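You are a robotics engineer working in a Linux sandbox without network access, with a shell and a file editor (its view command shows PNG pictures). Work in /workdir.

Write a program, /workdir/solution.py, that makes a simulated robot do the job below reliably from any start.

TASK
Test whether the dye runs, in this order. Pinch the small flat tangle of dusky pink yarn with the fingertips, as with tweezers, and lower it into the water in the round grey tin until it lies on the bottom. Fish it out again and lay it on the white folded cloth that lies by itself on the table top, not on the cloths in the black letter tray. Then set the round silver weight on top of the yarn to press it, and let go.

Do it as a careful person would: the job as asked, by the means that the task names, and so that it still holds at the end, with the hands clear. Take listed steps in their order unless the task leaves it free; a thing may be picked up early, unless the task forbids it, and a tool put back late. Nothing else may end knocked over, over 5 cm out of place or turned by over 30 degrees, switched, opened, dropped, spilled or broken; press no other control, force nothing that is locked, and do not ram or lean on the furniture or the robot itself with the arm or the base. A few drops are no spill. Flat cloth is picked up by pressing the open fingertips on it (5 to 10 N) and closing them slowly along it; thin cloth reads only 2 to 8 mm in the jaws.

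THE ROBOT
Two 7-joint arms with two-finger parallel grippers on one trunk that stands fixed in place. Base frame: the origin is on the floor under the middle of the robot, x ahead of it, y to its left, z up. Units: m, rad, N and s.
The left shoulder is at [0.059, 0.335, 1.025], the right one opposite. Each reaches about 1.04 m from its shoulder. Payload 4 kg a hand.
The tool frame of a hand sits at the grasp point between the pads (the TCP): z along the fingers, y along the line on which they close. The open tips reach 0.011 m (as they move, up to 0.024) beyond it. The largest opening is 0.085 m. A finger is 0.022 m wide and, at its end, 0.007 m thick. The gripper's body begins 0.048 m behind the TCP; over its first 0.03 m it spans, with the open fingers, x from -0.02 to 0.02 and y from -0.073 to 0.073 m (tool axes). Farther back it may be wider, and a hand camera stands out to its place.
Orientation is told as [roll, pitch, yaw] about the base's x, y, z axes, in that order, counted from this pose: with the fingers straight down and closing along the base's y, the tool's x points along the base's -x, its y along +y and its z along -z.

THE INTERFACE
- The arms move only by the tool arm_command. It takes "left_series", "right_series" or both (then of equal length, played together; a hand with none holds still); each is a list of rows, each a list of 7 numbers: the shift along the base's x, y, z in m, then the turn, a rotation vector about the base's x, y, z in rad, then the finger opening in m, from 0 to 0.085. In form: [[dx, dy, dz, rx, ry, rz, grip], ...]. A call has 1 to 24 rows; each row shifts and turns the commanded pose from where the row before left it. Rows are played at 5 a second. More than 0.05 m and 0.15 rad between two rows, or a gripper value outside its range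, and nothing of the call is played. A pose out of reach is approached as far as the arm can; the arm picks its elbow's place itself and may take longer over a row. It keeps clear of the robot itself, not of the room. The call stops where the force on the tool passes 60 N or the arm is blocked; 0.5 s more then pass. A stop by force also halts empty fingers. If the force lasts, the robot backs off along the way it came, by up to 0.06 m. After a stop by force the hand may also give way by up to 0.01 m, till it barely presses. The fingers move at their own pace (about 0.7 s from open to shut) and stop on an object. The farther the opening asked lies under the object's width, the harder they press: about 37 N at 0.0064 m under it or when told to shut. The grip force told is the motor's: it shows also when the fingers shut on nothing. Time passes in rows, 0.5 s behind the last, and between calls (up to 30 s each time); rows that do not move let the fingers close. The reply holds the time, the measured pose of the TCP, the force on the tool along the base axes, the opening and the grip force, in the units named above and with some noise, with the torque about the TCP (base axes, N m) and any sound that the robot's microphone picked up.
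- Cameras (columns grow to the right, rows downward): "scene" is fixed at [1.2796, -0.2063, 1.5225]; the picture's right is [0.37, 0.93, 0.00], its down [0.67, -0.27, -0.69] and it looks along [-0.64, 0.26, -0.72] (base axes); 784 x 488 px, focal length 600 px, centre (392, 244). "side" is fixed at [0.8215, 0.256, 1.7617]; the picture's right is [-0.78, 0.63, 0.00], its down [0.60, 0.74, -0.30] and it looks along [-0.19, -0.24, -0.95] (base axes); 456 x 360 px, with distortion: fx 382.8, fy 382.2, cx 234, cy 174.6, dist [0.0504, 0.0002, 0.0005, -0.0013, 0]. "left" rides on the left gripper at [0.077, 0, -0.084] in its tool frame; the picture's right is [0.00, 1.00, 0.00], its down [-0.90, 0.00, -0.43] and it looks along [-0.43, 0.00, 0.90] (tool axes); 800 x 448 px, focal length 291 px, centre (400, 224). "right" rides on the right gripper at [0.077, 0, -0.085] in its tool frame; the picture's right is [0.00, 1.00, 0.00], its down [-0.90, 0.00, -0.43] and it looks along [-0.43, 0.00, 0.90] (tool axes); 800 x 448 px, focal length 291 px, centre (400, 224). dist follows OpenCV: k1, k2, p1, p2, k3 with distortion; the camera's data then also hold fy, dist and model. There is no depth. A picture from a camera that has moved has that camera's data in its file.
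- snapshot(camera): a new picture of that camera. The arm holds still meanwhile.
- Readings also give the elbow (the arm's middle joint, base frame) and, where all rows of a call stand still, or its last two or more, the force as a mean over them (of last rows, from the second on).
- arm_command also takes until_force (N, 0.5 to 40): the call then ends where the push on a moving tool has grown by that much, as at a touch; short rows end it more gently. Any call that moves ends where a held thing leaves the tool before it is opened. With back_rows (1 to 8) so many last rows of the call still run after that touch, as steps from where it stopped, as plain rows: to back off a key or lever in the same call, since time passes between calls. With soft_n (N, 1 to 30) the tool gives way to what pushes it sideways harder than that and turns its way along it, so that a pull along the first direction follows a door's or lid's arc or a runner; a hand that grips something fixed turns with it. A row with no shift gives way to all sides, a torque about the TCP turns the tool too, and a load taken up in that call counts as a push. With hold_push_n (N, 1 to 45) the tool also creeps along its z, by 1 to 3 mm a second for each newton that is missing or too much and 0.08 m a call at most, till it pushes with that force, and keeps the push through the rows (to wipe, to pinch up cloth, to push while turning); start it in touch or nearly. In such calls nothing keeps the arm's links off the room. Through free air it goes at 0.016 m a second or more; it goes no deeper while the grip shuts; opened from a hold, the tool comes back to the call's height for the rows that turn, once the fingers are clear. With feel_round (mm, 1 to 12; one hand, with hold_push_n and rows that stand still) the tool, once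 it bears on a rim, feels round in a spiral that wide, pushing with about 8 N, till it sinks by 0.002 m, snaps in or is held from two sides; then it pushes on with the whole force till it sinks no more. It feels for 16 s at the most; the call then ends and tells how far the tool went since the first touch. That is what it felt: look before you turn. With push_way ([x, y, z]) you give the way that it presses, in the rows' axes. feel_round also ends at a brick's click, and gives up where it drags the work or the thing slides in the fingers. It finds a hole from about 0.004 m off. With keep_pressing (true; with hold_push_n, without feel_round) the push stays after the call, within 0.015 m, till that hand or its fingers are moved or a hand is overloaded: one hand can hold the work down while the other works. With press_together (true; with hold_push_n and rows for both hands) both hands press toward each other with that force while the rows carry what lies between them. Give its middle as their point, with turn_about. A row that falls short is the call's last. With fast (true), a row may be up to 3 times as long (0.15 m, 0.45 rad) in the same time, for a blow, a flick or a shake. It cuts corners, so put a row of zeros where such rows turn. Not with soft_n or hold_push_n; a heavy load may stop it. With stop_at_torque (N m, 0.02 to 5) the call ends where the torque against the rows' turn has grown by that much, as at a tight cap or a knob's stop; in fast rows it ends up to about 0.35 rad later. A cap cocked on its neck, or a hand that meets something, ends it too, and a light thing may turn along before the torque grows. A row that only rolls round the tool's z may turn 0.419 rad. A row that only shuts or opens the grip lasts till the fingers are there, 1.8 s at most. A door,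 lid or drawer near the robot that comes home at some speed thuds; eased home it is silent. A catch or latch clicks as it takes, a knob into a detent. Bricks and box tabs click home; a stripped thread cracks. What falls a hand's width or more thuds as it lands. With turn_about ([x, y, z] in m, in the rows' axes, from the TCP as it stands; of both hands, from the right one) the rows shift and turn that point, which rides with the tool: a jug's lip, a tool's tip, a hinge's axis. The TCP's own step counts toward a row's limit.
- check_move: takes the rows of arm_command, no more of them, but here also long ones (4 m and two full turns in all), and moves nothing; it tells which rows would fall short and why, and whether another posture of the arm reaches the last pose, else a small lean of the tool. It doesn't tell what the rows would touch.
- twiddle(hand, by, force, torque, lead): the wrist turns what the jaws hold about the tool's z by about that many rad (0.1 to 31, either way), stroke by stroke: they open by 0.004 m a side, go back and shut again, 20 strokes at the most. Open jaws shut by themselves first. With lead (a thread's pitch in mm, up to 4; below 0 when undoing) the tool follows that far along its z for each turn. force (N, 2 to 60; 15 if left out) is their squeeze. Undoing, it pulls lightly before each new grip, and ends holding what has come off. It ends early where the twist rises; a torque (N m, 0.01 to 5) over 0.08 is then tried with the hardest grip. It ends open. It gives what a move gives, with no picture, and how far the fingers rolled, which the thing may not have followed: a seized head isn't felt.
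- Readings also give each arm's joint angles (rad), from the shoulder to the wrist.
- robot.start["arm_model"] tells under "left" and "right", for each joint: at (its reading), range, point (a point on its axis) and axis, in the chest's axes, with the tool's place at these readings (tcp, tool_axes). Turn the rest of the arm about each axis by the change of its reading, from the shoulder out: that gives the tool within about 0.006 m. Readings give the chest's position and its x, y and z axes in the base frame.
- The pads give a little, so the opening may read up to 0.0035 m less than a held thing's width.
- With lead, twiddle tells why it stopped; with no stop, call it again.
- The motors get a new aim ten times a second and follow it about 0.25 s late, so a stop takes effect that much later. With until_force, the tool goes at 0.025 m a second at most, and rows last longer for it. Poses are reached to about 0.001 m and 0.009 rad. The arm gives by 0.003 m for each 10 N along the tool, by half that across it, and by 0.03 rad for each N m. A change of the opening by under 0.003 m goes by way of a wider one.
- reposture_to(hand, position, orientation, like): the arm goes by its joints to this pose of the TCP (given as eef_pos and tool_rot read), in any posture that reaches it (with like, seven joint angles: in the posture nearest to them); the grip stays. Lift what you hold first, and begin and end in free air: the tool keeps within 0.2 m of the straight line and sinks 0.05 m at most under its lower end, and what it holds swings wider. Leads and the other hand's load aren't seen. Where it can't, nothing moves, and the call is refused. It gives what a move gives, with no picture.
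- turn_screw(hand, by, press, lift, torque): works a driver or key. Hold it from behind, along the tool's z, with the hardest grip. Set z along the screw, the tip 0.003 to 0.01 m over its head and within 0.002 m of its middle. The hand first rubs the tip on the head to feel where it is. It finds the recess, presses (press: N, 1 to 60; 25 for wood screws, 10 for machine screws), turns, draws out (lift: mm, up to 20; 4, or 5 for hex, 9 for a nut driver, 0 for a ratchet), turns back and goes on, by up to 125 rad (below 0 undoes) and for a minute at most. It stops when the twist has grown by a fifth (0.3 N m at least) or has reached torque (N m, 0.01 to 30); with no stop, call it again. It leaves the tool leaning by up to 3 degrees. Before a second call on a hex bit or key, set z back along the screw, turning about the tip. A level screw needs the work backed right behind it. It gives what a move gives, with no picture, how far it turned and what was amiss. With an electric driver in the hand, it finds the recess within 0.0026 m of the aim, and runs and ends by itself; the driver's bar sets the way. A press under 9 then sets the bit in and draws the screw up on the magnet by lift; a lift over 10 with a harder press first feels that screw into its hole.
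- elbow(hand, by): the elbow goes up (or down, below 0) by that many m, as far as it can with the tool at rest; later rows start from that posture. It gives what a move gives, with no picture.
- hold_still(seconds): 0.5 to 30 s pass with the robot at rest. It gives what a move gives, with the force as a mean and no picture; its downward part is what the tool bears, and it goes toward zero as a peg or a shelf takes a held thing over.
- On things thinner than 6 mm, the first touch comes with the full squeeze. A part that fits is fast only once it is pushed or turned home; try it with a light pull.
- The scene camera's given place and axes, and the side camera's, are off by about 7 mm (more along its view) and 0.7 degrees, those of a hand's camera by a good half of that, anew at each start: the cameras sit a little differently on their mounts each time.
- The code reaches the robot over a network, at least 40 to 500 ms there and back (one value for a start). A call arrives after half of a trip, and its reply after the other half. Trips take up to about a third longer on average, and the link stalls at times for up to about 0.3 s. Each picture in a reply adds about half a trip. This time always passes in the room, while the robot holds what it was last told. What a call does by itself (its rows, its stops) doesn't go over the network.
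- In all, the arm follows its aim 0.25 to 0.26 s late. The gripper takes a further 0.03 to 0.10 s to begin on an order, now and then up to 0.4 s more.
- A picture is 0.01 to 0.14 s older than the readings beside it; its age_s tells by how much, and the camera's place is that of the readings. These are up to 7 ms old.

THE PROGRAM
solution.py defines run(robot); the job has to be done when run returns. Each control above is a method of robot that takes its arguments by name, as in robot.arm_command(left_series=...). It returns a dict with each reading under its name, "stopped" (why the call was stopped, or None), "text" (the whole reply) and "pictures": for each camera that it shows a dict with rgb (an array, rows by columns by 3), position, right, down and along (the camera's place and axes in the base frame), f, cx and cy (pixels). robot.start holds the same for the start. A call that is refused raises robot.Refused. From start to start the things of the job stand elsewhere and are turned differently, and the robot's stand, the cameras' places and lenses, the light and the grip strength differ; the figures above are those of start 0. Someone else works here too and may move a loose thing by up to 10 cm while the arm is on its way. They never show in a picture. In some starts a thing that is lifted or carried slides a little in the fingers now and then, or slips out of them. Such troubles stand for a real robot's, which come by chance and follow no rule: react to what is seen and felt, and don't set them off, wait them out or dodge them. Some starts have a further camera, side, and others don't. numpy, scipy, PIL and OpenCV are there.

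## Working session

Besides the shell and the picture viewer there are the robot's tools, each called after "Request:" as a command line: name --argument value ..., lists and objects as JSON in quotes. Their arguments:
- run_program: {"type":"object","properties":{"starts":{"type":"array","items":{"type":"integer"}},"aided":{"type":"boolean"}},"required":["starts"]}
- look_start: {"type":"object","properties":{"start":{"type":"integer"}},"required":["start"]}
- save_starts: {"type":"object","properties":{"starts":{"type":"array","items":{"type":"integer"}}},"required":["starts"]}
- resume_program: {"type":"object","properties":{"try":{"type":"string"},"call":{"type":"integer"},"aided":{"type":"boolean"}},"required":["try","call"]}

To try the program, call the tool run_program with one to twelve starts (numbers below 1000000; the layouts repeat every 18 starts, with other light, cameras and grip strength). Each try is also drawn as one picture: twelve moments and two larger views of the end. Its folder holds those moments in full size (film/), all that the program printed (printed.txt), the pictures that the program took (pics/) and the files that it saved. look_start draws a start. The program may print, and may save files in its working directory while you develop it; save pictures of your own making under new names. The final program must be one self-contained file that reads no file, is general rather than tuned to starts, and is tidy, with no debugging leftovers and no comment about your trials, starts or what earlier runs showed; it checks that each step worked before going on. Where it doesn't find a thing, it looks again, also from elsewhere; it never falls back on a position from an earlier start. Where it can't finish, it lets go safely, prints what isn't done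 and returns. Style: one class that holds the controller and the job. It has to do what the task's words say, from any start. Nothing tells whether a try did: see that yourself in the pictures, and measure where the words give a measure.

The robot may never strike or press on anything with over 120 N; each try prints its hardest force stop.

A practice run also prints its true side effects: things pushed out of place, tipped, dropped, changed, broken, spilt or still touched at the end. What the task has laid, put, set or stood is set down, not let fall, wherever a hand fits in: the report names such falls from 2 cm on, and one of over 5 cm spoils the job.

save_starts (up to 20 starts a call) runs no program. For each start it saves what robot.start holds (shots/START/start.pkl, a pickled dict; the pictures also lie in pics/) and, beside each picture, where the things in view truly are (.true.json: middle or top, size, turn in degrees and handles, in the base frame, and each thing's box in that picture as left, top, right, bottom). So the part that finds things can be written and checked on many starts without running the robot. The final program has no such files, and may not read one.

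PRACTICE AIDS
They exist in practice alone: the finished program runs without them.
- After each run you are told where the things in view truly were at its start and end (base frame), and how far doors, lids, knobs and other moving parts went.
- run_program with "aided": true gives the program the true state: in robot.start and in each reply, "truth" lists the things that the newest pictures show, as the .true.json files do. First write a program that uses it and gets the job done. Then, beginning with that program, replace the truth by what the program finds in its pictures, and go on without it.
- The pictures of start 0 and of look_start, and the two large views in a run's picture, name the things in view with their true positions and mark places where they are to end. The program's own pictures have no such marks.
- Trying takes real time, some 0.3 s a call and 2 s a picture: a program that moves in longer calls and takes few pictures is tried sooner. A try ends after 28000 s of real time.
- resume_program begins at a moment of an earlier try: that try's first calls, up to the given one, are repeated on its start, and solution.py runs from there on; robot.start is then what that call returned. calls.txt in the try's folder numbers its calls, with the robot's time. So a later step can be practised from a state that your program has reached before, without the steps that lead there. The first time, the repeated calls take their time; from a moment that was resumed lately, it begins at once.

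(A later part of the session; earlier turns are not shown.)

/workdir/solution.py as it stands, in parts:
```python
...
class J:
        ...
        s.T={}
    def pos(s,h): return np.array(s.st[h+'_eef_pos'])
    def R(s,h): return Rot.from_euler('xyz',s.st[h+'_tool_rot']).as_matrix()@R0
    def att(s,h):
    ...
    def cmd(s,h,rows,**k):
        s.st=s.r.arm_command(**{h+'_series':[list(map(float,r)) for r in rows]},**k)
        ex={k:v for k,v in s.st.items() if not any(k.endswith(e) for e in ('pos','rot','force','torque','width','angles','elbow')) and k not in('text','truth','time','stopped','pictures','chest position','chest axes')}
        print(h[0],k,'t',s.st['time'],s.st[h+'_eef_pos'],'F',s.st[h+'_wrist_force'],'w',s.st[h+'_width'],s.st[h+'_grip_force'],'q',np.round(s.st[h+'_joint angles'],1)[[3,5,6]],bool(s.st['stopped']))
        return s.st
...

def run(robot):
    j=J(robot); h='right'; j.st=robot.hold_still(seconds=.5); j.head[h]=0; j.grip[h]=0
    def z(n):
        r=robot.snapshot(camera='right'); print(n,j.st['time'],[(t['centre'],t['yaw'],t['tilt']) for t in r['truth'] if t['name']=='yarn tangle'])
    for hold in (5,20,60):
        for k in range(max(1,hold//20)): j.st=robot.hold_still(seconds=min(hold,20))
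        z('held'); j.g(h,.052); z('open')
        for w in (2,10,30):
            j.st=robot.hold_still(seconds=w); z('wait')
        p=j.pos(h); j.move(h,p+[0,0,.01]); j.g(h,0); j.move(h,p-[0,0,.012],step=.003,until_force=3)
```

View /workdir/view/m.png

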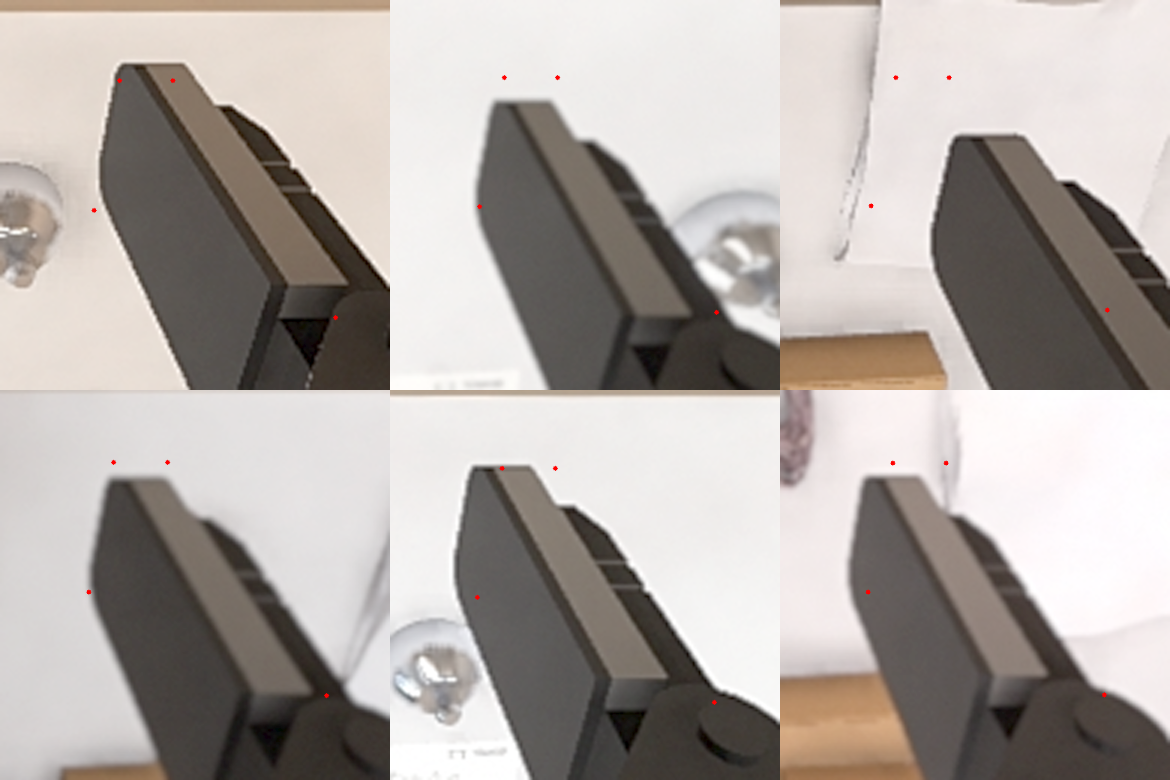

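```bash
cd /workdir; cat > dev/head.py <<'E'
"""Dye test: dip the yarn in the tin, lay it on the folded cloth, press it with the weight."""
import itertools

import cv2
import numpy as np
from scipy.spatial.transform import Rotation

HANDS = ("left", "right")
UP = np.array([0.0, 0.0, 1.0])

# The things, in m.
TABLE_HEIGHT = 0.74          # first guess, corrected by touch
YARN_LENGTH, YARN_WIDTH, YARN_HEIGHT = 0.092, 0.034, 0.013
TIN_RADIUS, TIN_HEIGHT, TIN_FLOOR = 0.08, 0.055, 0.004
AFLOAT = 0.0135              # underside of the floating yarn above the table
CLOTH_LENGTH, CLOTH_WIDTH, CLOTH_HEIGHT = 0.19, 0.165, 0.011
WEIGHT_RADIUS, KNOB_HEIGHT = 0.034, 0.046

# The hand, in m, N and rad.
OPEN, SHUT = 0.085, 0.0
PAD_HALF_WIDTH, PAD_THICKNESS = 0.011, 0.007
PINCH_DEPTH = 0.019          # from the TCP to where the fingertips pinch
HOVER = 0.075                # fingertips above the table, clear of the tin's rim
WEIGHT_CARRY = 0.042         # underside of the carried weight above the table
TOUCH = 3.0
EASY_LEAN = np.radians(15)
TRIES = 6


def wrap(angle, period=2 * np.pi):
    return (angle + period / 2) % period - period / 2


def level(angle):
    """The horizontal unit vector at this angle."""
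    return np.array([np.cos(angle), np.sin(angle), 0.0])


def gap(a, b):
    """The horizontal distance between two places."""
    return float(np.hypot(a[0] - b[0], a[1] - b[1]))


def tool_axes(attitude):
    """The tool's axes for (heading, lean, roll).

    The heading is the side on which the hand camera sits. A lean points the fingers
    toward that side and keeps both tips level; a roll lifts one of them.
    """
    heading, lean, roll = attitude
    return Rotation.from_euler("ZYX", [heading, -lean, roll]).as_matrix() * [1, -1, -1]


def tip_reach(opening):
    """How far the fingertips, which swing on links, stand beyond the TCP."""
    return min(0.024, np.sqrt(0.0571 ** 2 - (opening / 2 - 0.005) ** 2) - 0.032)


def tip_drop(attitude, opening):
    """How far the lowest corner of the fingertips lies under the TCP."""
    x, y, z = np.abs(tool_axes(attitude)[2])
    return z * tip_reach(opening) + x * PAD_HALF_WIDTH + y * (opening / 2 + PAD_THICKNESS)


def hand_outline(opening):
    """Points on the outside of the fingers and the gripper's body, in the tool frame."""
    tip, pad = tip_reach(opening), opening / 2 + PAD_THICKNESS
    stations = np.array([(0.011, pad, tip), (0.011, pad + 0.002, tip - 0.02),
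                         (0.014, pad + 0.012, tip - 0.04), (0.02, 0.058 + 0.18 * opening, -0.048),
                         (0.02, 0.058 + 0.18 * opening, -0.07), (0.042, 0.045, -0.085),
                         (0.045, 0.045, -0.14)])
    edge = np.concatenate([np.linspace(a, b, 4) for a, b in zip(stations, stations[1:])])
    return np.concatenate([edge * [x, y, 1] for x in (-1, 1) for y in (-1, -0.5, 0, 0.5, 1)])

E
cat > dev/control.py <<'E'

class DyeTest:
    """Controller and job. A place is (x, y, angle); a step that goes wrong raises
    RuntimeError and is begun again, a thing that cannot be found raises LookupError."""

    def __init__(self, robot):
        self.robot = robot
        self.state = robot.start
        self.table = TABLE_HEIGHT
        self.known = {}
        self.held = None
        self.grip = dict.fromkeys(HANDS, OPEN)
        self.mount = dict.fromkeys(HANDS, np.zeros(3))
        self.heading, self.shoulder, self.span, self.hand_length = {}, {}, {}, {}
        chest_axes = np.array(self.state["chest axes"])
        for hand in HANDS:
            arm = self.state["arm_model"][hand]
            points = np.array(arm["point"] + [arm["tcp"]]) @ chest_axes + self.state["chest position"]
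            shoulder, elbow, wrist, tcp = points[[1, 3, 5, 7]]
            self.shoulder[hand] = shoulder
            self.span[hand] = np.linalg.norm(elbow - shoulder) + np.linalg.norm(wrist - elbow) - 0.014
            self.hand_length[hand] = np.linalg.norm(tcp - wrist)
            # Headings are counted so that those around zero lie in mid range of the last joint.
            self.heading[hand] = arm["at"][6] * np.sign(arm["axis"][6][2])

    # ---------------------------------------------------------------- moving

    def position(self, hand):
        return np.array(self.state[hand + "_eef_pos"])

    def axes(self, hand):
        return Rotation.from_euler("xyz", self.state[hand + "_tool_rot"]).as_matrix() * [-1, 1, -1]

    def attitude(self, hand):
        heading, pitch, roll = Rotation.from_matrix(self.axes(hand) * [1, -1, -1]).as_euler("ZYX")
        return np.array([self.heading[hand] + wrap(heading - self.heading[hand]), -pitch, roll])

    def width(self, hand):
        return self.state[hand + "_width"]

    def tip_height(self, hand):
        return self.position(hand)[2] - tip_drop(self.attitude(hand), self.width(hand))

    def bearing(self, hand, place):
        return np.arctan2(place[1] - self.shoulder[hand][1], place[0] - self.shoulder[hand][0])

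    def play(self, hand, rows, **options):
        """Play rows of shift and turn; tell whether they ran to their end."""
        for first in range(0, len(rows), 24):
            series = [[*map(float, row), self.grip[hand]] for row in rows[first:first + 24]]
            self.state = self.robot.arm_command(**{hand + "_series": series}, **options)
            self.heading[hand] = self.attitude(hand)[0]
            self.check_hold(hand)
            if self.state["stopped"]:
                return False
        return True

    def move(self, hand, tcp, attitude=None, step=0.04):
        """Go along a straight line, easing in and out."""
        goal = self.attitude(hand) if attitude is None else np.array(attitude)
        for _ in range(3):
            start, shift = self.attitude(hand), tcp - self.position(hand)
            count = max(np.linalg.norm(shift) / step, np.abs(goal - start).sum() / 0.14, 1)
            shares = np.array([0.35, 0.7] + [1.0] * (int(np.ceil(count)) - 1) + [0.6, 0.25, 0.1])
            shares /= shares.sum()
            way = [tool_axes(start + (goal - start) * s) for s in np.r_[0, np.cumsum(shares)]]
            rows = [[*(shift * share), *Rotation.from_matrix(b @ a.T).as_rotvec()]
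                    for share, a, b in zip(shares, way, way[1:])]
            if not self.play(hand, rows):
                raise RuntimeError("the %s hand was stopped: %s" % (hand, self.state["stopped"]))
            if (np.linalg.norm(tcp - self.position(hand)) < 0.004
                    and np.abs(goal - self.attitude(hand)).max() < 0.03):
                return
        raise RuntimeError("the %s hand did not reach its pose" % hand)

    def rise(self, hand, height):
        """Lift the fingertips straight up to this height, unless they are above it."""
        missing = height - self.tip_height(hand)
        if missing > 0.004:
            self.play(hand, [[0, 0, missing / 6, 0, 0, 0]] * 6)

    def travel(self, hand, tcp, attitude):
        self.rise(hand, self.table + HOVER)
        self.move(hand, tcp, attitude, step=0.025 if self.held else 0.04)

    def lower(self, hand, tcp, force=TOUCH):
        """Feel the way down to this TCP position; tell whether something was touched first."""
        above = np.array([tcp[0], tcp[1], self.position(hand)[2]])
        if gap(above, self.position(hand)) > 0.002:
            self.move(hand, above)
        shift = tcp - self.position(hand)
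        count = int(np.clip(np.ceil(abs(shift[2]) / 0.004), 1, 24))
        return not self.play(hand, [[*(shift / count), 0, 0, 0]] * count, until_force=force)

    def set_grip(self, hand, opening):
        self.grip[hand] = float(opening)
        self.play(hand, [[0] * 6])

    def grasp(self, hand, name, widths):
        self.set_grip(hand, SHUT)
        self.state = self.robot.hold_still(seconds=0.5)
        if not widths[0] < self.width(hand) < widths[1]:
            raise RuntimeError("the fingers closed to %.1f mm, not on the %s" % (1000 * self.width(hand), name))
        self.held = (hand, name)

    def release(self, hand, opening):
        self.held = None
        self.set_grip(hand, opening)

    def check_hold(self, hand):
        if self.held and self.held[0] == hand:
            if self.width(hand) < 0.006 or "left the" in str(self.state["stopped"]):
                name, self.held = self.held[1], None
                self.known[name] = np.array([*self.position(hand)[:2], self.attitude(hand)[0]])
                raise RuntimeError("the %s slipped out of the fingers" % name)

    def park(self, hand, shift=(0.0, 0.0)):
        """Take the hand up to its lookout, from where its camera sees the front of the table."""
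        side = np.sign(self.shoulder[hand][1])
        lookout = np.array([0.54 + shift[0], side * (0.26 + shift[1]), self.table + 0.39])
        if np.linalg.norm(lookout - self.position(hand)) > 0.01:
            self.rise(hand, self.table + HOVER)
            self.grip[hand] = OPEN
            self.move(hand, lookout, (0.0, 0.55, 0.0))

    def clear_way(self, hand):
        self.park(HANDS[1 - HANDS.index(hand)])

    # -------------------------------------------------------------- planning

    def tcp_over(self, place, attitude, tip_height, opening):
        """The TCP position that puts the pinch over a place and the lowest tip at a height."""
        tcp = np.array([place[0], place[1], 0.0]) - PINCH_DEPTH * tool_axes(attitude)[:, 2]
        tcp[2] = tip_height + tip_drop(attitude, opening)
        return tcp

    def reaches(self, hand, place, attitude):
        """Whether the wrist is within the arm's span, from the table up to the hover height."""
        wrist = (self.tcp_over(place, attitude, self.table, YARN_WIDTH)
                 - self.hand_length[hand] * tool_axes(attitude)[:, 2] - self.shoulder[hand])
        return all(np.linalg.norm(wrist + h * UP) < self.span[hand] for h in (0, HOVER + 0.015))

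    def least_lean(self, hand, place, heading=None):
        heading = self.bearing(hand, place) if heading is None else heading
        leans = np.radians(np.arange(0, 66, 2))
        return next((lean for lean in leans if self.reaches(hand, place, (heading, lean, 0))), np.inf)

    def best_hand(self, *places):
        def effort(hand):
            return max(gap(place, self.shoulder[hand]) for place in places)
        return min(HANDS, key=effort)

    def clears_tin(self, tcp, attitude, opening):
        """Whether the hand can come straight down to this pose without meeting the tin's wall."""
        points = tcp + hand_outline(opening) @ tool_axes(attitude).T
        low = points[points[:, 2] < self.table + TIN_HEIGHT + 0.003]
        radii = np.hypot(*(low[:, :2] - self.known["tin"][:2]).T)
        return radii.max() < TIN_RADIUS - 0.007 or radii.min() > TIN_RADIUS + 0.005

    def in_tin(self, place):
        return gap(place, self.known["tin"]) < TIN_RADIUS - 0.012

    def inside_cloth(self, place):
        """How far a place lies inside the cloth's edge; below zero outside it."""
        cloth = self.known["cloth"]
        offset = np.array([place[0] - cloth[0], place[1] - cloth[1], 0.0])
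        return min(CLOTH_LENGTH / 2 - abs(offset @ level(cloth[2])),
                   CLOTH_WIDTH / 2 - abs(offset @ level(cloth[2] + np.pi / 2)))

    def support(self, place):
        """The height of the underside of the yarn if it lies at this place."""
        if "tin" in self.known and self.in_tin(place):
            return self.table + AFLOAT
        if "cloth" in self.known and self.inside_cloth(place) > 0:
            return self.table + CLOTH_HEIGHT
        return self.table

    def plan_pinch(self, hand, lean_wanted):
        """Choose (place, attitude, opening) for the squarest pinch that the arm can make."""
        yarn, options = self.known["yarn"], []
        bearing = self.bearing(hand, yarn)
        for along, skew, flip, lean, roll in itertools.product(
                (0, -0.012, 0.012, -0.024, 0.024), np.radians([0, -10, 10, -20, 20, -30, 30]), (0, np.pi),
                lean_wanted + np.radians(np.arange(-45, 46, 5)), np.radians([0, -5, 5, -10, 10, -18, 18])):
            turn = wrap(yarn[2] + skew + flip - bearing)
            if abs(turn) < 1.9 and -0.01 < lean < 0.9:
                cost = ((along / 0.012) ** 2 + (skew / 0.17) ** 2 + (roll / 0.07) ** 2
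                        + ((lean - lean_wanted) / 0.14) ** 2 + 0.1 * abs(turn))
                options.append((cost, along, abs(skew), (bearing + turn, lean, roll)))
        options.sort(key=lambda option: option[0])
        for _, along, skew, attitude in options:
            place = yarn[:2] + along * level(yarn[2])[:2]
            opening = 0.054 + 0.03 * skew
            if self.reaches(hand, place, attitude) and self.clears_tin(
                    self.tcp_over(place, attitude, self.support(yarn) - 0.003, opening), attitude, opening):
                return place, attitude, opening
        raise RuntimeError("the %s hand has no way to the yarn" % hand)

    def plan_laying(self, hand, name, lean, overhang, shifts):
        """Choose (place, attitude) to lay the held yarn in the middle of the tin or the cloth.

        The yarn is level at the lean of its pinch, with its middle `overhang` ahead of the fingers.
        """
        middle = self.known[name]
        bearing = self.bearing(hand, middle)
        options = sorted(itertools.product(np.radians(np.arange(-40, 41, 2)), shifts),
                         key=lambda option: (option[0] / 0.1) ** 2 + (option[1] / 0.012) ** 2)
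        for change, shift in options:
            attitude = (bearing, lean + change, 0.0)
            place = middle[:2] + (shift - overhang) * level(bearing)[:2]
            tcp = self.tcp_over(place, attitude, self.table + TIN_FLOOR, 0.054)
            if self.reaches(hand, place, attitude) and self.clears_tin(tcp, attitude, 0.054):
                return place, attitude
        raise RuntimeError("the %s hand has no way to the %s" % (hand, name))

#VISION#
    # --------------------------------------------------------------- looking

    def picture(self, camera):
        return self.prepare(camera, self.robot.snapshot(camera=camera)["pictures"][camera])

    def spot(self, name, pictures, radius):
        """Look for a thing around its last known place; note where it is and tell whether it is seen."""
        centre = self.known[name][:2] if radius else np.array([0.78, 0.0])
        half = (radius, radius) if radius else (0.32, 0.8)
        place = self.detect(name, pictures, centre, half)
        if place is not None:
            self.known[name] = place
        return place is not None

    def survey(self, *names):
        """Find things anywhere on the table, from several lookouts if need be."""
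        missing = list(names)
        for shift in ((0.0, 0.0), (0.07, -0.1), (-0.05, 0.2), (0.08, 0.15)):
            free = [hand for hand in HANDS if not self.held or self.held[0] != hand]
            for hand in free:
                self.park(hand, shift)
            pictures = [self.picture(hand) for hand in free]
            missing = [name for name in missing if not self.spot(name, pictures, None)]
            if missing:
                pictures = [self.picture(c) for c in self.robot.start["pictures"] if c not in HANDS]
                missing = [name for name in missing if not self.spot(name, pictures, None)]
            if not missing:
                return
        raise LookupError("could not find the " + " or the ".join(missing))

    def confirm(self, hand, name, tolerance, picture=None):
        """Look at a thing from where the hand is; tell whether it lies where it was thought to."""
        before = self.known[name]
        if not self.spot(name, [picture or self.picture(hand)], 0.13):
            self.survey(name)
            return False
        turned = abs(wrap(self.known[name][2] - before[2], np.pi)) if name == "yarn" else 0.0
        return gap(before, self.known[name]) < tolerance and turned < 0.1

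    # --------------------------------------------------------------- the job

    def pinch_yarn(self, hand, lean_wanted, sink=0.0):
        """Take the yarn in the fingertips and lift it; give its lean and overhang in the hand."""
        self.clear_way(hand)
        for _ in range(TRIES):
            place, attitude, opening = self.plan_pinch(hand, lean_wanted)
            self.rise(hand, self.table + HOVER)
            self.grip[hand] = OPEN
            self.travel(hand, self.tcp_over(place, attitude, self.table + HOVER + 0.01, OPEN), attitude)
            picture = self.picture(hand)
            if gap(place, self.known["tin"]) < 0.25:
                self.spot("tin", [picture], 0.13)
            if self.confirm(hand, "yarn", 0.012, picture):
                break
        else:
            raise RuntimeError("the yarn is not seen in the same place twice")
        yarn = self.known["yarn"]
        place, attitude, opening = self.plan_pinch(hand, lean_wanted)
        base = self.support(yarn)
        self.grip[hand] = float(opening)
        self.move(hand, self.tcp_over(place, attitude, self.table + HOVER, opening), attitude)
        if self.in_tin(yarn):
            if self.lower(hand, self.tcp_over(place, attitude, base - sink, 0.022)):
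                if self.tip_height(hand) > base + 0.004:
                    raise RuntimeError("the hand met something above the floating yarn")
        else:
            if not self.lower(hand, self.tcp_over(place, attitude, self.table - 0.02, opening)):
                raise RuntimeError("no surface was felt beside the yarn")
            felt = self.tip_height(hand)
            if felt > base + 0.008 + 0.004 * (self.inside_cloth(yarn) > -0.05):
                raise RuntimeError("the fingertips met something above the yarn's underside")
            if self.inside_cloth(yarn) < -0.05:
                self.table = felt
            # The tips swing forward as they close, so they must start a little higher.
            room = max(tip_drop(attitude, 0.022) - tip_drop(attitude, opening), 0.0) + 0.001
            self.play(hand, [[0, 0, room, 0, 0, 0]])
        self.grasp(hand, "yarn", (0.01, 0.042))
        self.rise(hand, self.table + HOVER)
        return attitude[1], float((yarn[:2] - place) @ level(attitude[0])[:2])

    def bring_yarn(self, hand, name, lean, overhang, shifts):
        """Carry the yarn over the tin or the cloth and lower it until it touches."""
        for _ in range(TRIES):
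            place, attitude = self.plan_laying(hand, name, lean, overhang, shifts)
            self.travel(hand, self.tcp_over(place, attitude, self.table + HOVER, 0.022), attitude)
            if self.confirm(hand, name, 0.015):
                break
        else:
            raise RuntimeError("the %s is not seen in the same place twice" % name)
        place, attitude = self.plan_laying(hand, name, lean, overhang, shifts)
        self.move(hand, self.tcp_over(place, attitude, self.table + HOVER, 0.022), attitude)
        if not self.lower(hand, self.tcp_over(place, attitude, self.table - 0.01, 0.022)):
            raise RuntimeError("nothing was felt under the yarn")
        self.known["yarn"] = np.array([*(place + overhang * level(attitude[0])[:2]), attitude[0]])
        return abs(attitude[1] - lean)

    def let_go_of_yarn(self, hand):
        """Open, rise, and look at where the yarn has come to rest."""
        self.release(hand, 0.052)
        self.rise(hand, self.table + HOVER + 0.01)
        self.set_grip(hand, OPEN)
        picture = self.picture(hand)
        self.confirm(hand, "yarn", 0.02, picture)
        return picture

    def dip_yarn(self):
        hand = self.best_hand(self.known["yarn"], self.known["tin"])
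        lean_wanted = max(EASY_LEAN, min(self.least_lean(hand, self.known["tin"]), 0.45))
        lean, overhang = self.pinch_yarn(hand, lean_wanted, sink=-0.001)
        slant = self.bring_yarn(hand, "tin", lean, overhang, (0, -0.01, 0.01, -0.018, 0.018))
        above_floor = self.tip_height(hand) - self.table - TIN_FLOOR
        if above_floor > 0.035:
            raise RuntimeError("the yarn met something above the water")
        self.state = self.robot.hold_still(seconds=3)
        self.check_hold(hand)
        self.spot("tin", [self.let_go_of_yarn(hand)], 0.13)
        if not self.in_tin(self.known["yarn"]):
            raise RuntimeError("the yarn is not in the tin")
        if above_floor > 0.009 or slant > 0.1:
            raise RuntimeError("the yarn did not lie flat on the bottom")

    def lay_yarn(self):
        hand = self.best_hand(self.known["yarn"], self.known["cloth"])
        lean_wanted = max(EASY_LEAN, min(self.least_lean(hand, self.known["cloth"]), 0.45))
        wet = self.in_tin(self.known["yarn"])
        lean, overhang = self.pinch_yarn(hand, lean_wanted, sink=0.003)
        if wet:
            self.state = self.robot.hold_still(seconds=1.5)      # let it drip over the tin
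        self.bring_yarn(hand, "cloth", lean, overhang, (0, -0.01, -0.02, -0.03))
        if self.tip_height(hand) > self.table + CLOTH_HEIGHT + 0.03:
            raise RuntimeError("the yarn met something above the cloth")
        self.confirm(hand, "cloth", 0.02, self.let_go_of_yarn(hand))
        if not self.yarn_on_cloth():
            raise RuntimeError("the yarn does not lie wholly on the cloth")

    def yarn_on_cloth(self):
        yarn = self.known["yarn"]
        end = YARN_LENGTH / 2 * level(yarn[2])[:2]
        return min(self.inside_cloth(yarn[:2] + end), self.inside_cloth(yarn[:2] - end)) > 0

    def lift_weight(self, hand):
        """Take the weight by its knob; give the lean and the TCP's height above its underside."""
        self.clear_way(hand)
        for _ in range(TRIES):
            weight = self.known["weight"]
            lean = max(EASY_LEAN, self.least_lean(hand, weight), self.least_lean(hand, self.known["yarn"]))
            if not np.isfinite(lean):
                raise RuntimeError("the weight is out of reach")
            attitude = (self.bearing(hand, weight), lean + 0.02, 0.0)
            self.rise(hand, self.table + HOVER + 0.015)
            self.grip[hand] = OPEN
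            self.travel(hand, self.tcp_over(weight, attitude, self.table + HOVER + 0.02, OPEN), attitude)
            if self.confirm(hand, "weight", 0.012):
                break
        else:
            raise RuntimeError("the weight is not seen in the same place twice")
        weight = self.known["weight"]
        self.set_grip(hand, 0.036)
        # The tips straddle the knob and feel for the dome, then back off it to close.
        knob = np.array([weight[0], weight[1], self.table + KNOB_HEIGHT])
        tcp = knob - 0.014 * tool_axes(attitude)[:, 2]
        if not self.lower(hand, tcp - 0.02 * UP):
            raise RuntimeError("the weight was not felt under the fingers")
        self.note("dome", self.tip_height(hand) - self.table, lean)
        self.play(hand, [[0, 0, 0.006, 0, 0, 0]])
        self.grasp(hand, "weight", (0.007, 0.024))
        hang = self.position(hand)[2] - self.support(weight)
        self.move(hand, np.array([*self.position(hand)[:2], self.table + WEIGHT_CARRY + hang]), step=0.012)
        return attitude[1], hang

    def press_yarn(self):
        hand = self.best_hand(self.known["weight"], self.known["yarn"])
        lean, hang = self.lift_weight(hand)
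        height = self.table + WEIGHT_CARRY + hang
        for _ in range(TRIES):
            yarn = self.known["yarn"]
            heading = self.bearing(hand, yarn)
            attitude = (heading, max(lean, self.least_lean(hand, yarn)), 0.0)
            back = 0.014 * tool_axes(attitude)[:, 2]
            side = np.sign(self.shoulder[hand][1]) * level(heading + np.pi / 2)
            standoff = np.array([yarn[0], yarn[1], 0]) - 0.03 * level(heading) + 0.085 * side - back
            standoff[2] = height
            # The clutter stands at the back: come forward first, then go along the table.
            here = self.position(hand)
            if here[0] > standoff[0] + 0.08:
                corner = np.array([standoff[0] + 0.04, here[1], height])
                self.move(hand, corner, (self.bearing(hand, corner), attitude[1], 0.0), step=0.025)
            self.move(hand, standoff, attitude, step=0.025)
            picture = self.picture(hand)
            if self.confirm(hand, "yarn", 0.02, picture):
                break
        else:
            raise RuntimeError("the yarn is not seen in the same place twice")
        yarn = self.known["yarn"]
        tcp = np.array([yarn[0], yarn[1], 0]) - back
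        tcp[2] = height
        self.move(hand, tcp, attitude, step=0.02)
        self.spot("ends", [self.picture(hand)], None)
        if not self.lower(hand, np.array([tcp[0], tcp[1], self.table + hang - 0.005]), force=4.0):
            raise RuntimeError("nothing was felt under the weight")
        self.note("set", self.position(hand)[2] - hang - self.table)
        self.known["weight"] = yarn.copy()
        self.release(hand, 0.04)
        self.rise(hand, self.table + HOVER + 0.045)
        self.set_grip(hand, OPEN)
        picture = self.picture(hand)
        self.spot("ends", [picture], None)
        self.confirm(hand, "weight", 0.008, picture)
        if gap(self.known["weight"], yarn) > 0.01:
            raise RuntimeError("the weight does not sit on the middle of the yarn")

    def recover(self):
        """After a setback, put down what is held, get clear and look at everything afresh."""
        if self.held:
            hand, name = self.held
            self.lower(hand, self.position(hand) - (self.tip_height(hand) - self.table + 0.005) * UP)
            self.held = None
        for hand in HANDS:
            if self.tip_height(hand) < self.table + HOVER:
                self.release(hand, max(self.width(hand), 0.05))
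        self.survey("tin", "cloth", "yarn", "weight")

    def run(self):
        for hand in HANDS:
            self.park(hand)
            self.calibrate(hand)
        self.survey("tin", "cloth", "yarn", "weight")
        for step in (self.dip_yarn, self.lay_yarn, self.press_yarn):
            for _ in range(TRIES):
                try:
                    step()
                    break
                except RuntimeError as setback:
                    print("Setback:", setback)
                    self.recover()
        for hand in HANDS:
            self.park(hand)
        print("Done.")

E
cat > dev/vision0.py <<'E'
    def calibrate(self, hand):
        pass

    def prepare(self, camera, picture):
        p = dict(picture, camera=camera)
        if camera in HANDS:
            p.update(tcp=self.position(camera), axes=self.axes(camera), opening=self.width(camera), held=self.held)
        return p

    def detect(self, name, pictures, centre, half):
        return None

E
cat > dev/harness.py <<'E'

import pickle, traceback
NAMES={'yarn tangle':'yarn','striped tin':'tin','folded cotton':'cloth','pattern weight':'weight'}
class Spy:
    def __init__(s,robot):
        s.r=robot; s.start=robot.start; s.Refused=robot.Refused; s.truth={}; s.lines=[]; s.take(robot.start)
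    def take(s,r):
        for t in r.get('truth') or []:
            if t['name'] in NAMES: s.truth[NAMES[t['name']]]=t
    def __getattr__(s,n):
        f=getattr(s.r,n)
        def g(**k):
            r=f(**k); s.take(r)
            if n=='arm_command':
                h='left' if 'left_series' in k else 'right'
                short=[v for kk,v in r.items() if 'out of reach' in kk]
                s.lines.append('%s t%.1f n%d %s %s F%s w%.4f g%.0f q%s %s %s'%(h[0],r['time'],len(k[h+'_series']),k.get('until_force',''),r[h+'_eef_pos'],r[h+'_wrist_force'],r[h+'_width'],r[h+'_grip_force'],np.round(r[h+'_joint angles'],1)[[3,5,6]],(r['stopped'] or '')[:150].replace('the force on the tool changed by as much as was asked; the commanded pose now lies on the row\'s line, as far along as the tool got','touch'),('SHORT %s'%short if short else '')+''.join(' SOUND %s'%v for kk,v in r.items() if 'sound' in kk or 'heard' in kk)))
            return r
        return g
class Dev(DyeTest):
    def __init__(s,robot):
        super().__init__(robot); s.pics=[]; s.cases=[]
    def note(s,*a):
        s.robot.lines.append('NOTE '+' '.join(x if isinstance(x,str) else str(np.round(x,4)) for x in a))
    def picture(s,camera):
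        p=super().picture(camera); p['id']=len(s.pics)
        q={k:v for k,v in p.items() if k in('position','right','down','along','f','cx','cy','fy','dist','camera','tcp','axes','opening','held','id')}
        if camera in HANDS: q['mount']=s.mount[camera].copy()
        q['png']=cv2.imencode('.png',p['rgb'])[1]; q['truth']=dict(s.robot.truth); q['time']=s.state['time']; s.pics.append(q)
        s.note('pic',str(p['id']),camera,*['%s %s y%s t%s'%(n,t['centre'],t['yaw'],t['tilt']) for n,t in s.robot.truth.items() if n in('yarn','weight')])
        return p
    def detect(s,name,pictures,centre,half):
        got=super().detect(name,pictures,centre,half); t=s.robot.truth.get(name); true=None
        if t is not None:
            true=np.array([*t['centre'][:2],np.radians(t['yaw']+(90 if name=='yarn' else 0))])
        s.cases.append(dict(name=name,ids=[p['id'] for p in pictures],centre=centre,half=half,got=got,true=true,known=dict(s.known),table=s.table))
        if got is not None and true is not None: s.note('det',name,'err',np.round(1000*(got[:2]-true[:2]),1),np.degrees(wrap(got[2]-true[2],np.pi)).round() if name in('yarn','cloth') else '')
        elif got is None: s.note('det',name,'none')
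        return true if USE_TRUTH else got
def run(robot):
    spy=Spy(robot); job=Dev(spy)
    import builtins
    globals()['print']=lambda *a:(builtins.print(*a),spy.lines.append('PRINT '+' '.join(map(str,a))))
    try: job.run()
    except Exception: print(traceback.format_exc()[-600:])
    open('trace.txt','w').write('\n'.join(spy.lines)+'\n')
    st={k:v for k,v in robot.start.items() if k!='text'}
    pickle.dump(dict(start=st,pics=job.pics,cases=job.cases),open('log.pkl','wb'))
E
cat > dev/build.sh <<'E'
#!/bin/bash
# usage: build.sh vision-file truth|own|final
cd /workdir
python3 - "$1" "$2" <<'P'
import sys,re,os
v=open('dev/'+sys.argv[1]).read(); mode=sys.argv[2]
helpers=''
if '#CLASS#' in v: helpers,v=v.split('#CLASS#\n')
s=open('dev/head.py').read()+helpers+open('dev/control.py').read().replace('#VISION#\n',v)
if mode=='final':
    s=re.sub(r'\n *self\.note\(.*','',s)+'\ndef run(robot):\n    DyeTest(robot).run()\n'
else: s+='USE_TRUTH=%s\n'%(mode=='truth')+open('dev/harness.py').read()
open('solution.py' if len(sys.argv)<4 else sys.argv[3],'w').write(s)
P
python3 -m py_compile solution.py
E
chmod +x dev/build.sh; dev/build.sh vision0.py truth
```

```text
(no output)
```

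Request:
run_program --starts '[1,4]' --aided true

```text
start 1: the program ran to its end; ended at 169 s after 75 calls; force stops 0; side effects: none; picture: runs/005_start1/film.png
truly, at the start (base frame, m): yarn tangle middle [0.823, -0.11, 0.746], turned -140.0 degrees; striped tin middle [0.723, -0.299, 0.767], turned -169.0 degrees; folded cotton middle [0.77, 0.08, 0.745], turned -90.0 degrees; pattern weight middle [0.986, 0.192, 0.766], turned -83.0 degrees
truly, at the end (base frame, m): yarn tangle middle [0.771, 0.081, 0.757], turned -60.0 degrees; striped tin middle [0.723, -0.299, 0.767], turned -169.0 degrees; folded cotton middle [0.77, 0.08, 0.745], turned -90.0 degrees; pattern weight middle [0.771, 0.082, 0.79], turned -94.0 degrees
truly, parts that move: copy key slides from 0 (shut) to 2 (open) mm: -0 at the start, -0 to -0 on the way, -0 at the end; copier power key slides from 0 (shut) to 2 (open) mm: -0 at the start, -0 to -0 on the way, -0 at the end; copier lid turns from 0 (shut) to 80 (open) degrees: -0 at the start, -0 to -0 on the way, -0 at the end
Setback: the left hand was stopped: stopped in row 8 (left hand): the arm was blocked; the commanded pose is now the measured one
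Done.

start 4: the program ran to its end; ended at 126 s after 58 calls; force stops 0; side effects: none; picture: runs/005_start4/film.png
truly, at the start (base frame, m): yarn tangle middle [0.811, -0.091, 0.746], turned -43.0 degrees; striped tin middle [0.762, -0.267, 0.767], turned -108.0 degrees; folded cotton middle [0.784, 0.108, 0.745], turned 95.0 degrees; pattern weight middle [0.79, 0.322, 0.766], turned -73.0 degrees
truly, at the end (base frame, m): yarn tangle middle [0.785, 0.108, 0.757], turned -58.0 degrees; striped tin middle [0.762, -0.267, 0.767], turned -108.0 degrees; folded cotton middle [0.784, 0.108, 0.745], turned 95.0 degrees; pattern weight middle [0.786, 0.108, 0.79], turned -85.0 degrees
truly, parts that move: copy key slides from 0 (shut) to 2 (open) mm: -0 at the start, -0 to -0 on the way, -0 at the end; copier power key slides from 0 (shut) to 2 (open) mm: -0 at the start, -0 to -0 on the way, -0 at the end
Done.
```

```bash
cd /workdir/runs; grep -v "^NOTE det" 005_start1/trace.txt | cut -c1-190 | sed -n '8,75p'; grep -E "dome|set" 005_start4/trace.txt
```

```text
NOTE pic 2 right yarn [0.823, -0.11, 0.746] y-140.0 t0 weight [0.986, 0.192, 0.766] y-83.0 t0
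r t24.2 n5  [0.8166, -0.1074, 0.8405] F[-1.2, -0.3, 0.9] w0.0590 g0 q[ 0.6  1.2 -1.3]  
r t29.6 n24 3.0 [0.8168, -0.1038, 0.7645] F[-0.3, 0.3, 1.4] w0.0590 g0 q[ 0.6  1.1 -1.4] stopped in row 21 (right hand): the force on the tool changed by as much as was asked; the commanded 
r t30.7 n1  [0.8161, -0.1037, 0.7676] F[-0.1, -0.4, -1.1] w0.0590 g0 q[ 0.6  1.1 -1.4]  
r t32.2 n1  [0.8166, -0.1035, 0.7687] F[0.0, -0.1, 0.5] w0.0210 g38 q[ 0.6  1.1 -1.4]  
r t35.8 n6  [0.8174, -0.104, 0.8403] F[0.2, 0.1, -0.4] w0.0210 g38 q[ 0.5  1.2 -1.3]  
r t39.3 n13  [0.7146, -0.2992, 0.8424] F[0.4, -0.1, 0.7] w0.0210 g38 q[ 1.5  0.5 -0.6]  
NOTE pic 3 right yarn [0.725, -0.299, 0.82] y-99.0 t7 weight [0.986, 0.192, 0.766] y-83.0 t0
r t41.9 n5  [0.7154, -0.2993, 0.8393] F[-0.9, -0.1, -0.7] w0.0210 g38 q[ 1.5  0.6 -0.7]  
r t46.4 n21 3.0 [0.7136, -0.2986, 0.7736] F[-0.2, -0.4, 0.5] w0.0210 g38 q[ 1.6  0.4 -0.8] stopped in row 18 (right hand): the force on the tool changed by as much as was asked; the commande
r t51.9 n1  [0.714, -0.2989, 0.7736] F[-0.7, -0.4, 0.2] w0.0525 g0 q[ 1.6  0.4 -0.8]  
r t54.0 n6  [0.7139, -0.2992, 0.8486] F[-0.4, -0.1, 0.4] w0.0525 g0 q[ 1.5  0.6 -0.6]  
r t55.5 n1  [0.714, -0.2993, 0.8485] F[-0.2, 0.2, -0.4] w0.0853 g0 q[ 1.5  0.6 -0.6]  
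NOTE pic 4 right yarn [0.724, -0.299, 0.76] y-96.0 t0 weight [0.986, 0.192, 0.766] y-83.0 t0
r t58.3 n6  [0.7175, -0.2976, 0.8375] F[-0.2, -0.3, -0.5] w0.0853 g0 q[ 1.4  0.7 -0.8]  
NOTE pic 5 right yarn [0.724, -0.299, 0.76] y-96.0 t0 weight [0.986, 0.192, 0.766] y-83.0 t0
r t61.1 n5  [0.7169, -0.2986, 0.8385] F[-0.2, -0.2, 0.3] w0.0544 g0 q[ 1.4  0.7 -0.8]  
r t65.2 n16 3.0 [0.7159, -0.2993, 0.7752] F[-0.1, -0.1, -0.7] w0.0544 g0 q[ 1.5  0.5 -0.9]  
r t66.8 n1  [0.7161, -0.2994, 0.7756] F[0.2, 0.2, -0.5] w0.0223 g38 q[ 1.5  0.5 -0.9]  
r t70.3 n6  [0.7163, -0.2994, 0.8414] F[-0.4, 0.7, 0.2] w0.0223 g38 q[ 1.4  0.7 -0.8]  
r t77.7 n20  [0.7652, 0.0766, 0.8409] F[1.0, 0.5, -0.7] w0.0223 g38 q[ 0.6  1.1 -0.2]  
NOTE pic 6 right yarn [0.772, 0.081, 0.826] y-60.0 t1 weight [0.986, 0.192, 0.766] y-83.0 t0
r t80.2 n5  [0.7636, 0.0764, 0.8414] F[0.7, 0.1, -0.9] w0.0223 g38 q[ 0.6  1.1 -0.2]  
r t84.8 n22 3.0 [0.7642, 0.0759, 0.7774] F[-0.3, -0.8, 0.7] w0.0223 g37 q[ 0.6  1.  -0.3] stopped in row 19 (right hand): the force on the tool changed by as much as was asked; the commanded
r t86.4 n1  [0.7635, 0.0756, 0.7775] F[0.2, -0.7, 0.6] w0.0519 g0 q[ 0.6  1.  -0.3]  
r t88.5 n6  [0.7623, 0.0775, 0.8481] F[-1.0, 0.6, 0.2] w0.0519 g0 q[ 0.6  1.1 -0.2]  
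r t90.0 n1  [0.7624, 0.0772, 0.8478] F[-1.1, -0.4, -0.2] w0.0848 g0 q[ 0.6  1.1 -0.2]  
NOTE pic 7 right yarn [0.771, 0.081, 0.757] y-60.0 t0 weight [0.986, 0.192, 0.766] y-83.0 t0
r t95.0 n17  [0.5405, -0.2608, 1.1296] F[-0.1, 0.3, 0.0] w0.0848 g0 q[ 1.7  0.9 -0.4]  
l t99.3 n17  [0.9725, 0.194, 0.8497] F[-0.1, -0.5, -0.4] w0.0852 g0 q[ 0.5  0.6 -0.1]  
NOTE pic 8 left yarn [0.771, 0.081, 0.757] y-60.0 t0 weight [0.986, 0.192, 0.766] y-83.0 t0
l t101.7 n1  [0.9724, 0.1944, 0.8499] F[-0.8, -0.2, 0.6] w0.0360 g0 q[ 0.5  0.6 -0.1]  
l t103.7 n5  [0.9779, 0.1916, 0.8507] F[0.1, 0.1, -0.8] w0.0360 g0 q[ 0.4  0.7 -0.1]  
l t107.9 n19 3.0 [0.9761, 0.1935, 0.7952] F[-0.9, -0.7, 0.5] w0.0360 g1 q[ 0.5  0.6 -0.1] stopped in row 16 (left hand): the force on the tool changed by as much as was asked; the commanded 
NOTE dome 0.031 0.733
l t109.0 n1  [0.9765, 0.1928, 0.802] F[0.5, 0.1, -0.5] w0.0360 g0 q[ 0.5  0.6 -0.1]  
l t110.5 n1  [0.9765, 0.1929, 0.8015] F[0.0, 1.0, 0.1] w0.0159 g38 q[ 0.5  0.6 -0.1]  
l t115.1 n8  [0.9694, 0.1944, 0.8163] F[-0.8, 0.6, -2.4] w0.0159 g38 q[ 0.5  0.6 -0.1] stopped in row 8 (left hand): the arm was blocked; the commanded pose is now the measured one 
PRINT Setback: the left hand was stopped: stopped in row 8 (left hand): the arm was blocked; the commanded pose is now the measured one
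l t117.1 n15 3.0 [0.9691, 0.1938, 0.802] F[0.3, -1.4, -2.8] w0.0159 g38 q[ 0.5  0.6 -0.1] stopped in row 5 (left hand): the force on the tool changed by as much as was asked; the commanded p
l t118.6 n1  [0.9692, 0.1938, 0.8021] F[0.0, 0.1, 0.0] w0.0499 g0 q[ 0.5  0.6 -0.1]  
l t120.8 n6  [0.9688, 0.1938, 0.8394] F[-0.2, 0.7, -0.1] w0.0499 g0 q[ 0.5  0.7 -0.1]  
l t125.3 n18  [0.5401, 0.2602, 1.1275] F[0.3, -0.2, -0.6] w0.0849 g0 q[ 1.7  0.9 -0.3]  
NOTE pic 9 left yarn [0.771, 0.081, 0.757] y-60.0 t0 weight [0.979, 0.192, 0.766] y-83.0 t0
NOTE pic 10 right yarn [0.771, 0.081, 0.757] y-60.0 t0 weight [0.979, 0.192, 0.766] y-83.0 t0
l t130.9 n17  [0.9652, 0.1949, 0.8496] F[-0.7, 0.0, 0.0] w0.0849 g0 q[ 0.6  0.6 -0.1]  
NOTE pic 11 left yarn [0.771, 0.081, 0.757] y-60.0 t0 weight [0.979, 0.192, 0.766] y-83.0 t0
l t133.1 n1  [0.9651, 0.1951, 0.8501] F[0.6, -0.9, 0.4] w0.0360 g0 q[ 0.6  0.6 -0.1]  
l t135.0 n5  [0.9699, 0.1926, 0.8496] F[0.7, 0.0, -0.1] w0.0360 g0 q[ 0.5  0.6 -0.1]  
l t139.3 n19 3.0 [0.9696, 0.1934, 0.7958] F[-0.3, 1.1, 0.6] w0.0360 g1 q[ 0.5  0.5 -0.1] stopped in row 17 (left hand): the force on the tool changed by as much as was asked; the commanded p
NOTE dome 0.0316 0.733
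l t140.4 n1  [0.9695, 0.1923, 0.8023] F[0.1, 0.1, -0.4] w0.0360 g0 q[ 0.5  0.5 -0.1]  
l t141.9 n1  [0.9697, 0.1926, 0.8025] F[-0.9, 0.2, 0.1] w0.0159 g38 q[ 0.5  0.5 -0.1]  
l t146.6 n8  [0.9706, 0.1924, 0.8451] F[-0.7, 0.9, -2.2] w0.0159 g38 q[ 0.5  0.6 -0.1]  
l t150.5 n11  [0.8023, 0.192, 0.8414] F[0.2, 0.4, -3.7] w0.0159 g38 q[ 1.5  0.  -0.2]  
l t152.7 n6  [0.7617, 0.1751, 0.8465] F[-1.1, -0.3, -2.5] w0.0159 g38 q[ 1.6 -0.  -0.1]  
NOTE pic 12 left yarn [0.771, 0.081, 0.757] y-60.0 t0 weight [0.771, 0.172, 0.81] y-93.0 t1
l t156.0 n9  [0.7619, 0.0831, 0.8441] F[0.4, 0.0, -2.9] w0.0159 g38 q[ 1.5 -0.  -0.2]  
NOTE pic 13 left yarn [0.771, 0.081, 0.757] y-60.0 t0 weight [0.771, 0.08, 0.808] y-94.0 t1
l t159.1 n12 4.0 [0.7619, 0.0846, 0.8259] F[0.1, -0.7, -1.7] w0.0159 g38 q[ 1.5 -0.1 -0.2] stopped in row 8 (left hand): the force on the tool changed by as much as was asked; the commanded 
NOTE set 0.0234
l t160.6 n1  [0.7619, 0.0846, 0.8262] F[-0.1, -0.3, -0.1] w0.0399 g0 q[ 1.5 -0.1 -0.2]  
l t162.8 n6  [0.7611, 0.0851, 0.8841] F[-0.3, 0.1, -0.8] w0.0399 g0 q[ 1.5  0.1 -0.2]  
l t164.3 n1  [0.761, 0.0852, 0.884] F[0.2, 0.3, 0.4] w0.0852 g0 q[ 1.5  0.1 -0.2]  
NOTE pic 14 left yarn [0.771, 0.081, 0.757] y-60.0 t0 weight [0.771, 0.082, 0.79] y-94.0 t0
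l t168.7 n14  [0.5398, 0.2601, 1.13] F[0.2, 0.7, 0.1] w0.0852 g0 q[ 1.7  0.9 -0.3]  
PRINT Done.
NOTE dome 0.0297 0.2618
NOTE set 0.0273
```

```bash
cd /workdir; python3 - <<'E'
s=open('dev/control.py').read()
def rep(a,b,n=1):
    global s
    assert s.count(a)>=1,a
    s=s.replace(a,b)
rep("np.linalg.norm(wrist - elbow) - 0.014","np.linalg.norm(wrist - elbow) - 0.02")
rep("        self.mount = dict","        self.aim = {hand: self.position(hand) for hand in HANDS}\n        self.mount = dict")
rep('''            self.heading[hand] = self.attitude(hand)[0]
            self.check_hold(hand)
''','''            self.heading[hand] = self.attitude(hand)[0]
            self.follow_aim(hand, np.sum(series, axis=0)[:3])
            self.check_hold(hand)
''')
rep('''    def move(self, hand, tcp, attitude=None, step=0.04):''','''    def follow_aim(self, hand, shift):
        """Keep track of the commanded position, from which the next rows are counted."""
        if self.state["stopped"] and np.linalg.norm(shift) > 1e-6:
            shift = shift * ((self.position(hand) - self.aim[hand]) @ shift) / (shift @ shift)
        self.aim[hand] = self.aim[hand] + shift
        if np.linalg.norm(self.aim[hand] - self.position(hand)) > 0.004:
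            self.aim[hand] = self.position(hand)

    def move(self, hand, tcp, attitude=None, step=0.04):''')
rep("start, shift = self.attitude(hand), tcp - self.position(hand)","start, shift = self.attitude(hand), tcp - self.aim[hand]")
rep('''            if not self.play(hand, rows):
                raise RuntimeError("the %s hand was stopped: %s" % (hand, self.state["stopped"]))
''','''            if not self.play(hand, rows) and "blocked" not in self.state["stopped"]:
                raise RuntimeError("the %s hand was stopped: %s" % (hand, self.state["stopped"]))
''')
rep('''        above = np.array([tcp[0], tcp[1], self.position(hand)[2]])
        if gap(above, self.position(hand)) > 0.002:
            self.move(hand, above)
        shift = tcp - self.position(hand)
''','''        if gap(tcp, self.aim[hand]) > 0.001:
            self.move(hand, np.array([tcp[0], tcp[1], self.aim[hand][2]]))
        shift = tcp - self.aim[hand]
''')
rep("def plan_laying(self, hand, name, lean, overhang, shifts):","def plan_laying(self, hand, name, pinch, shifts):")
rep('''        The yarn is level at the lean of its pinch, with its middle `overhang` ahead of the fingers.
        """
''','''        The yarn is level at the lean and roll of its pinch, its middle `overhang` ahead of the fingers.
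        """
        lean, roll, overhang = pinch
''')
rep("attitude = (bearing, lean + change, 0.0)","attitude = (bearing, lean + change, roll)")
rep("return attitude[1], float((yarn[:2]","return attitude[1], attitude[2], float((yarn[:2]")
rep("give its lean and overhang in the hand","give the pinch: lean, roll and overhang")
rep("def bring_yarn(self, hand, name, lean, overhang, shifts):","def bring_yarn(self, hand, name, pinch, shifts):")
rep("self.plan_laying(hand, name, lean, overhang, shifts)","self.plan_laying(hand, name, pinch, shifts)")
rep("*(place + overhang * level","*(place + pinch[2] * level")
rep("return abs(attitude[1] - lean)","return abs(attitude[1] - pinch[0])")
rep("lean, overhang = self.pinch_yarn","pinch = self.pinch_yarn")
rep('", lean, overhang, (0','", pinch, (0')
rep('''        self.state = self.robot.hold_still(seconds=3)
''','''        self.state = self.robot.hold_still(seconds=3)
        self.note("bottom", above_floor, slant, str(self.picture(hand)["id"]))
''')
open('dev/control.py','w').write(s)
E
dev/build.sh vision0.py truth
```

```text
(no output)
```

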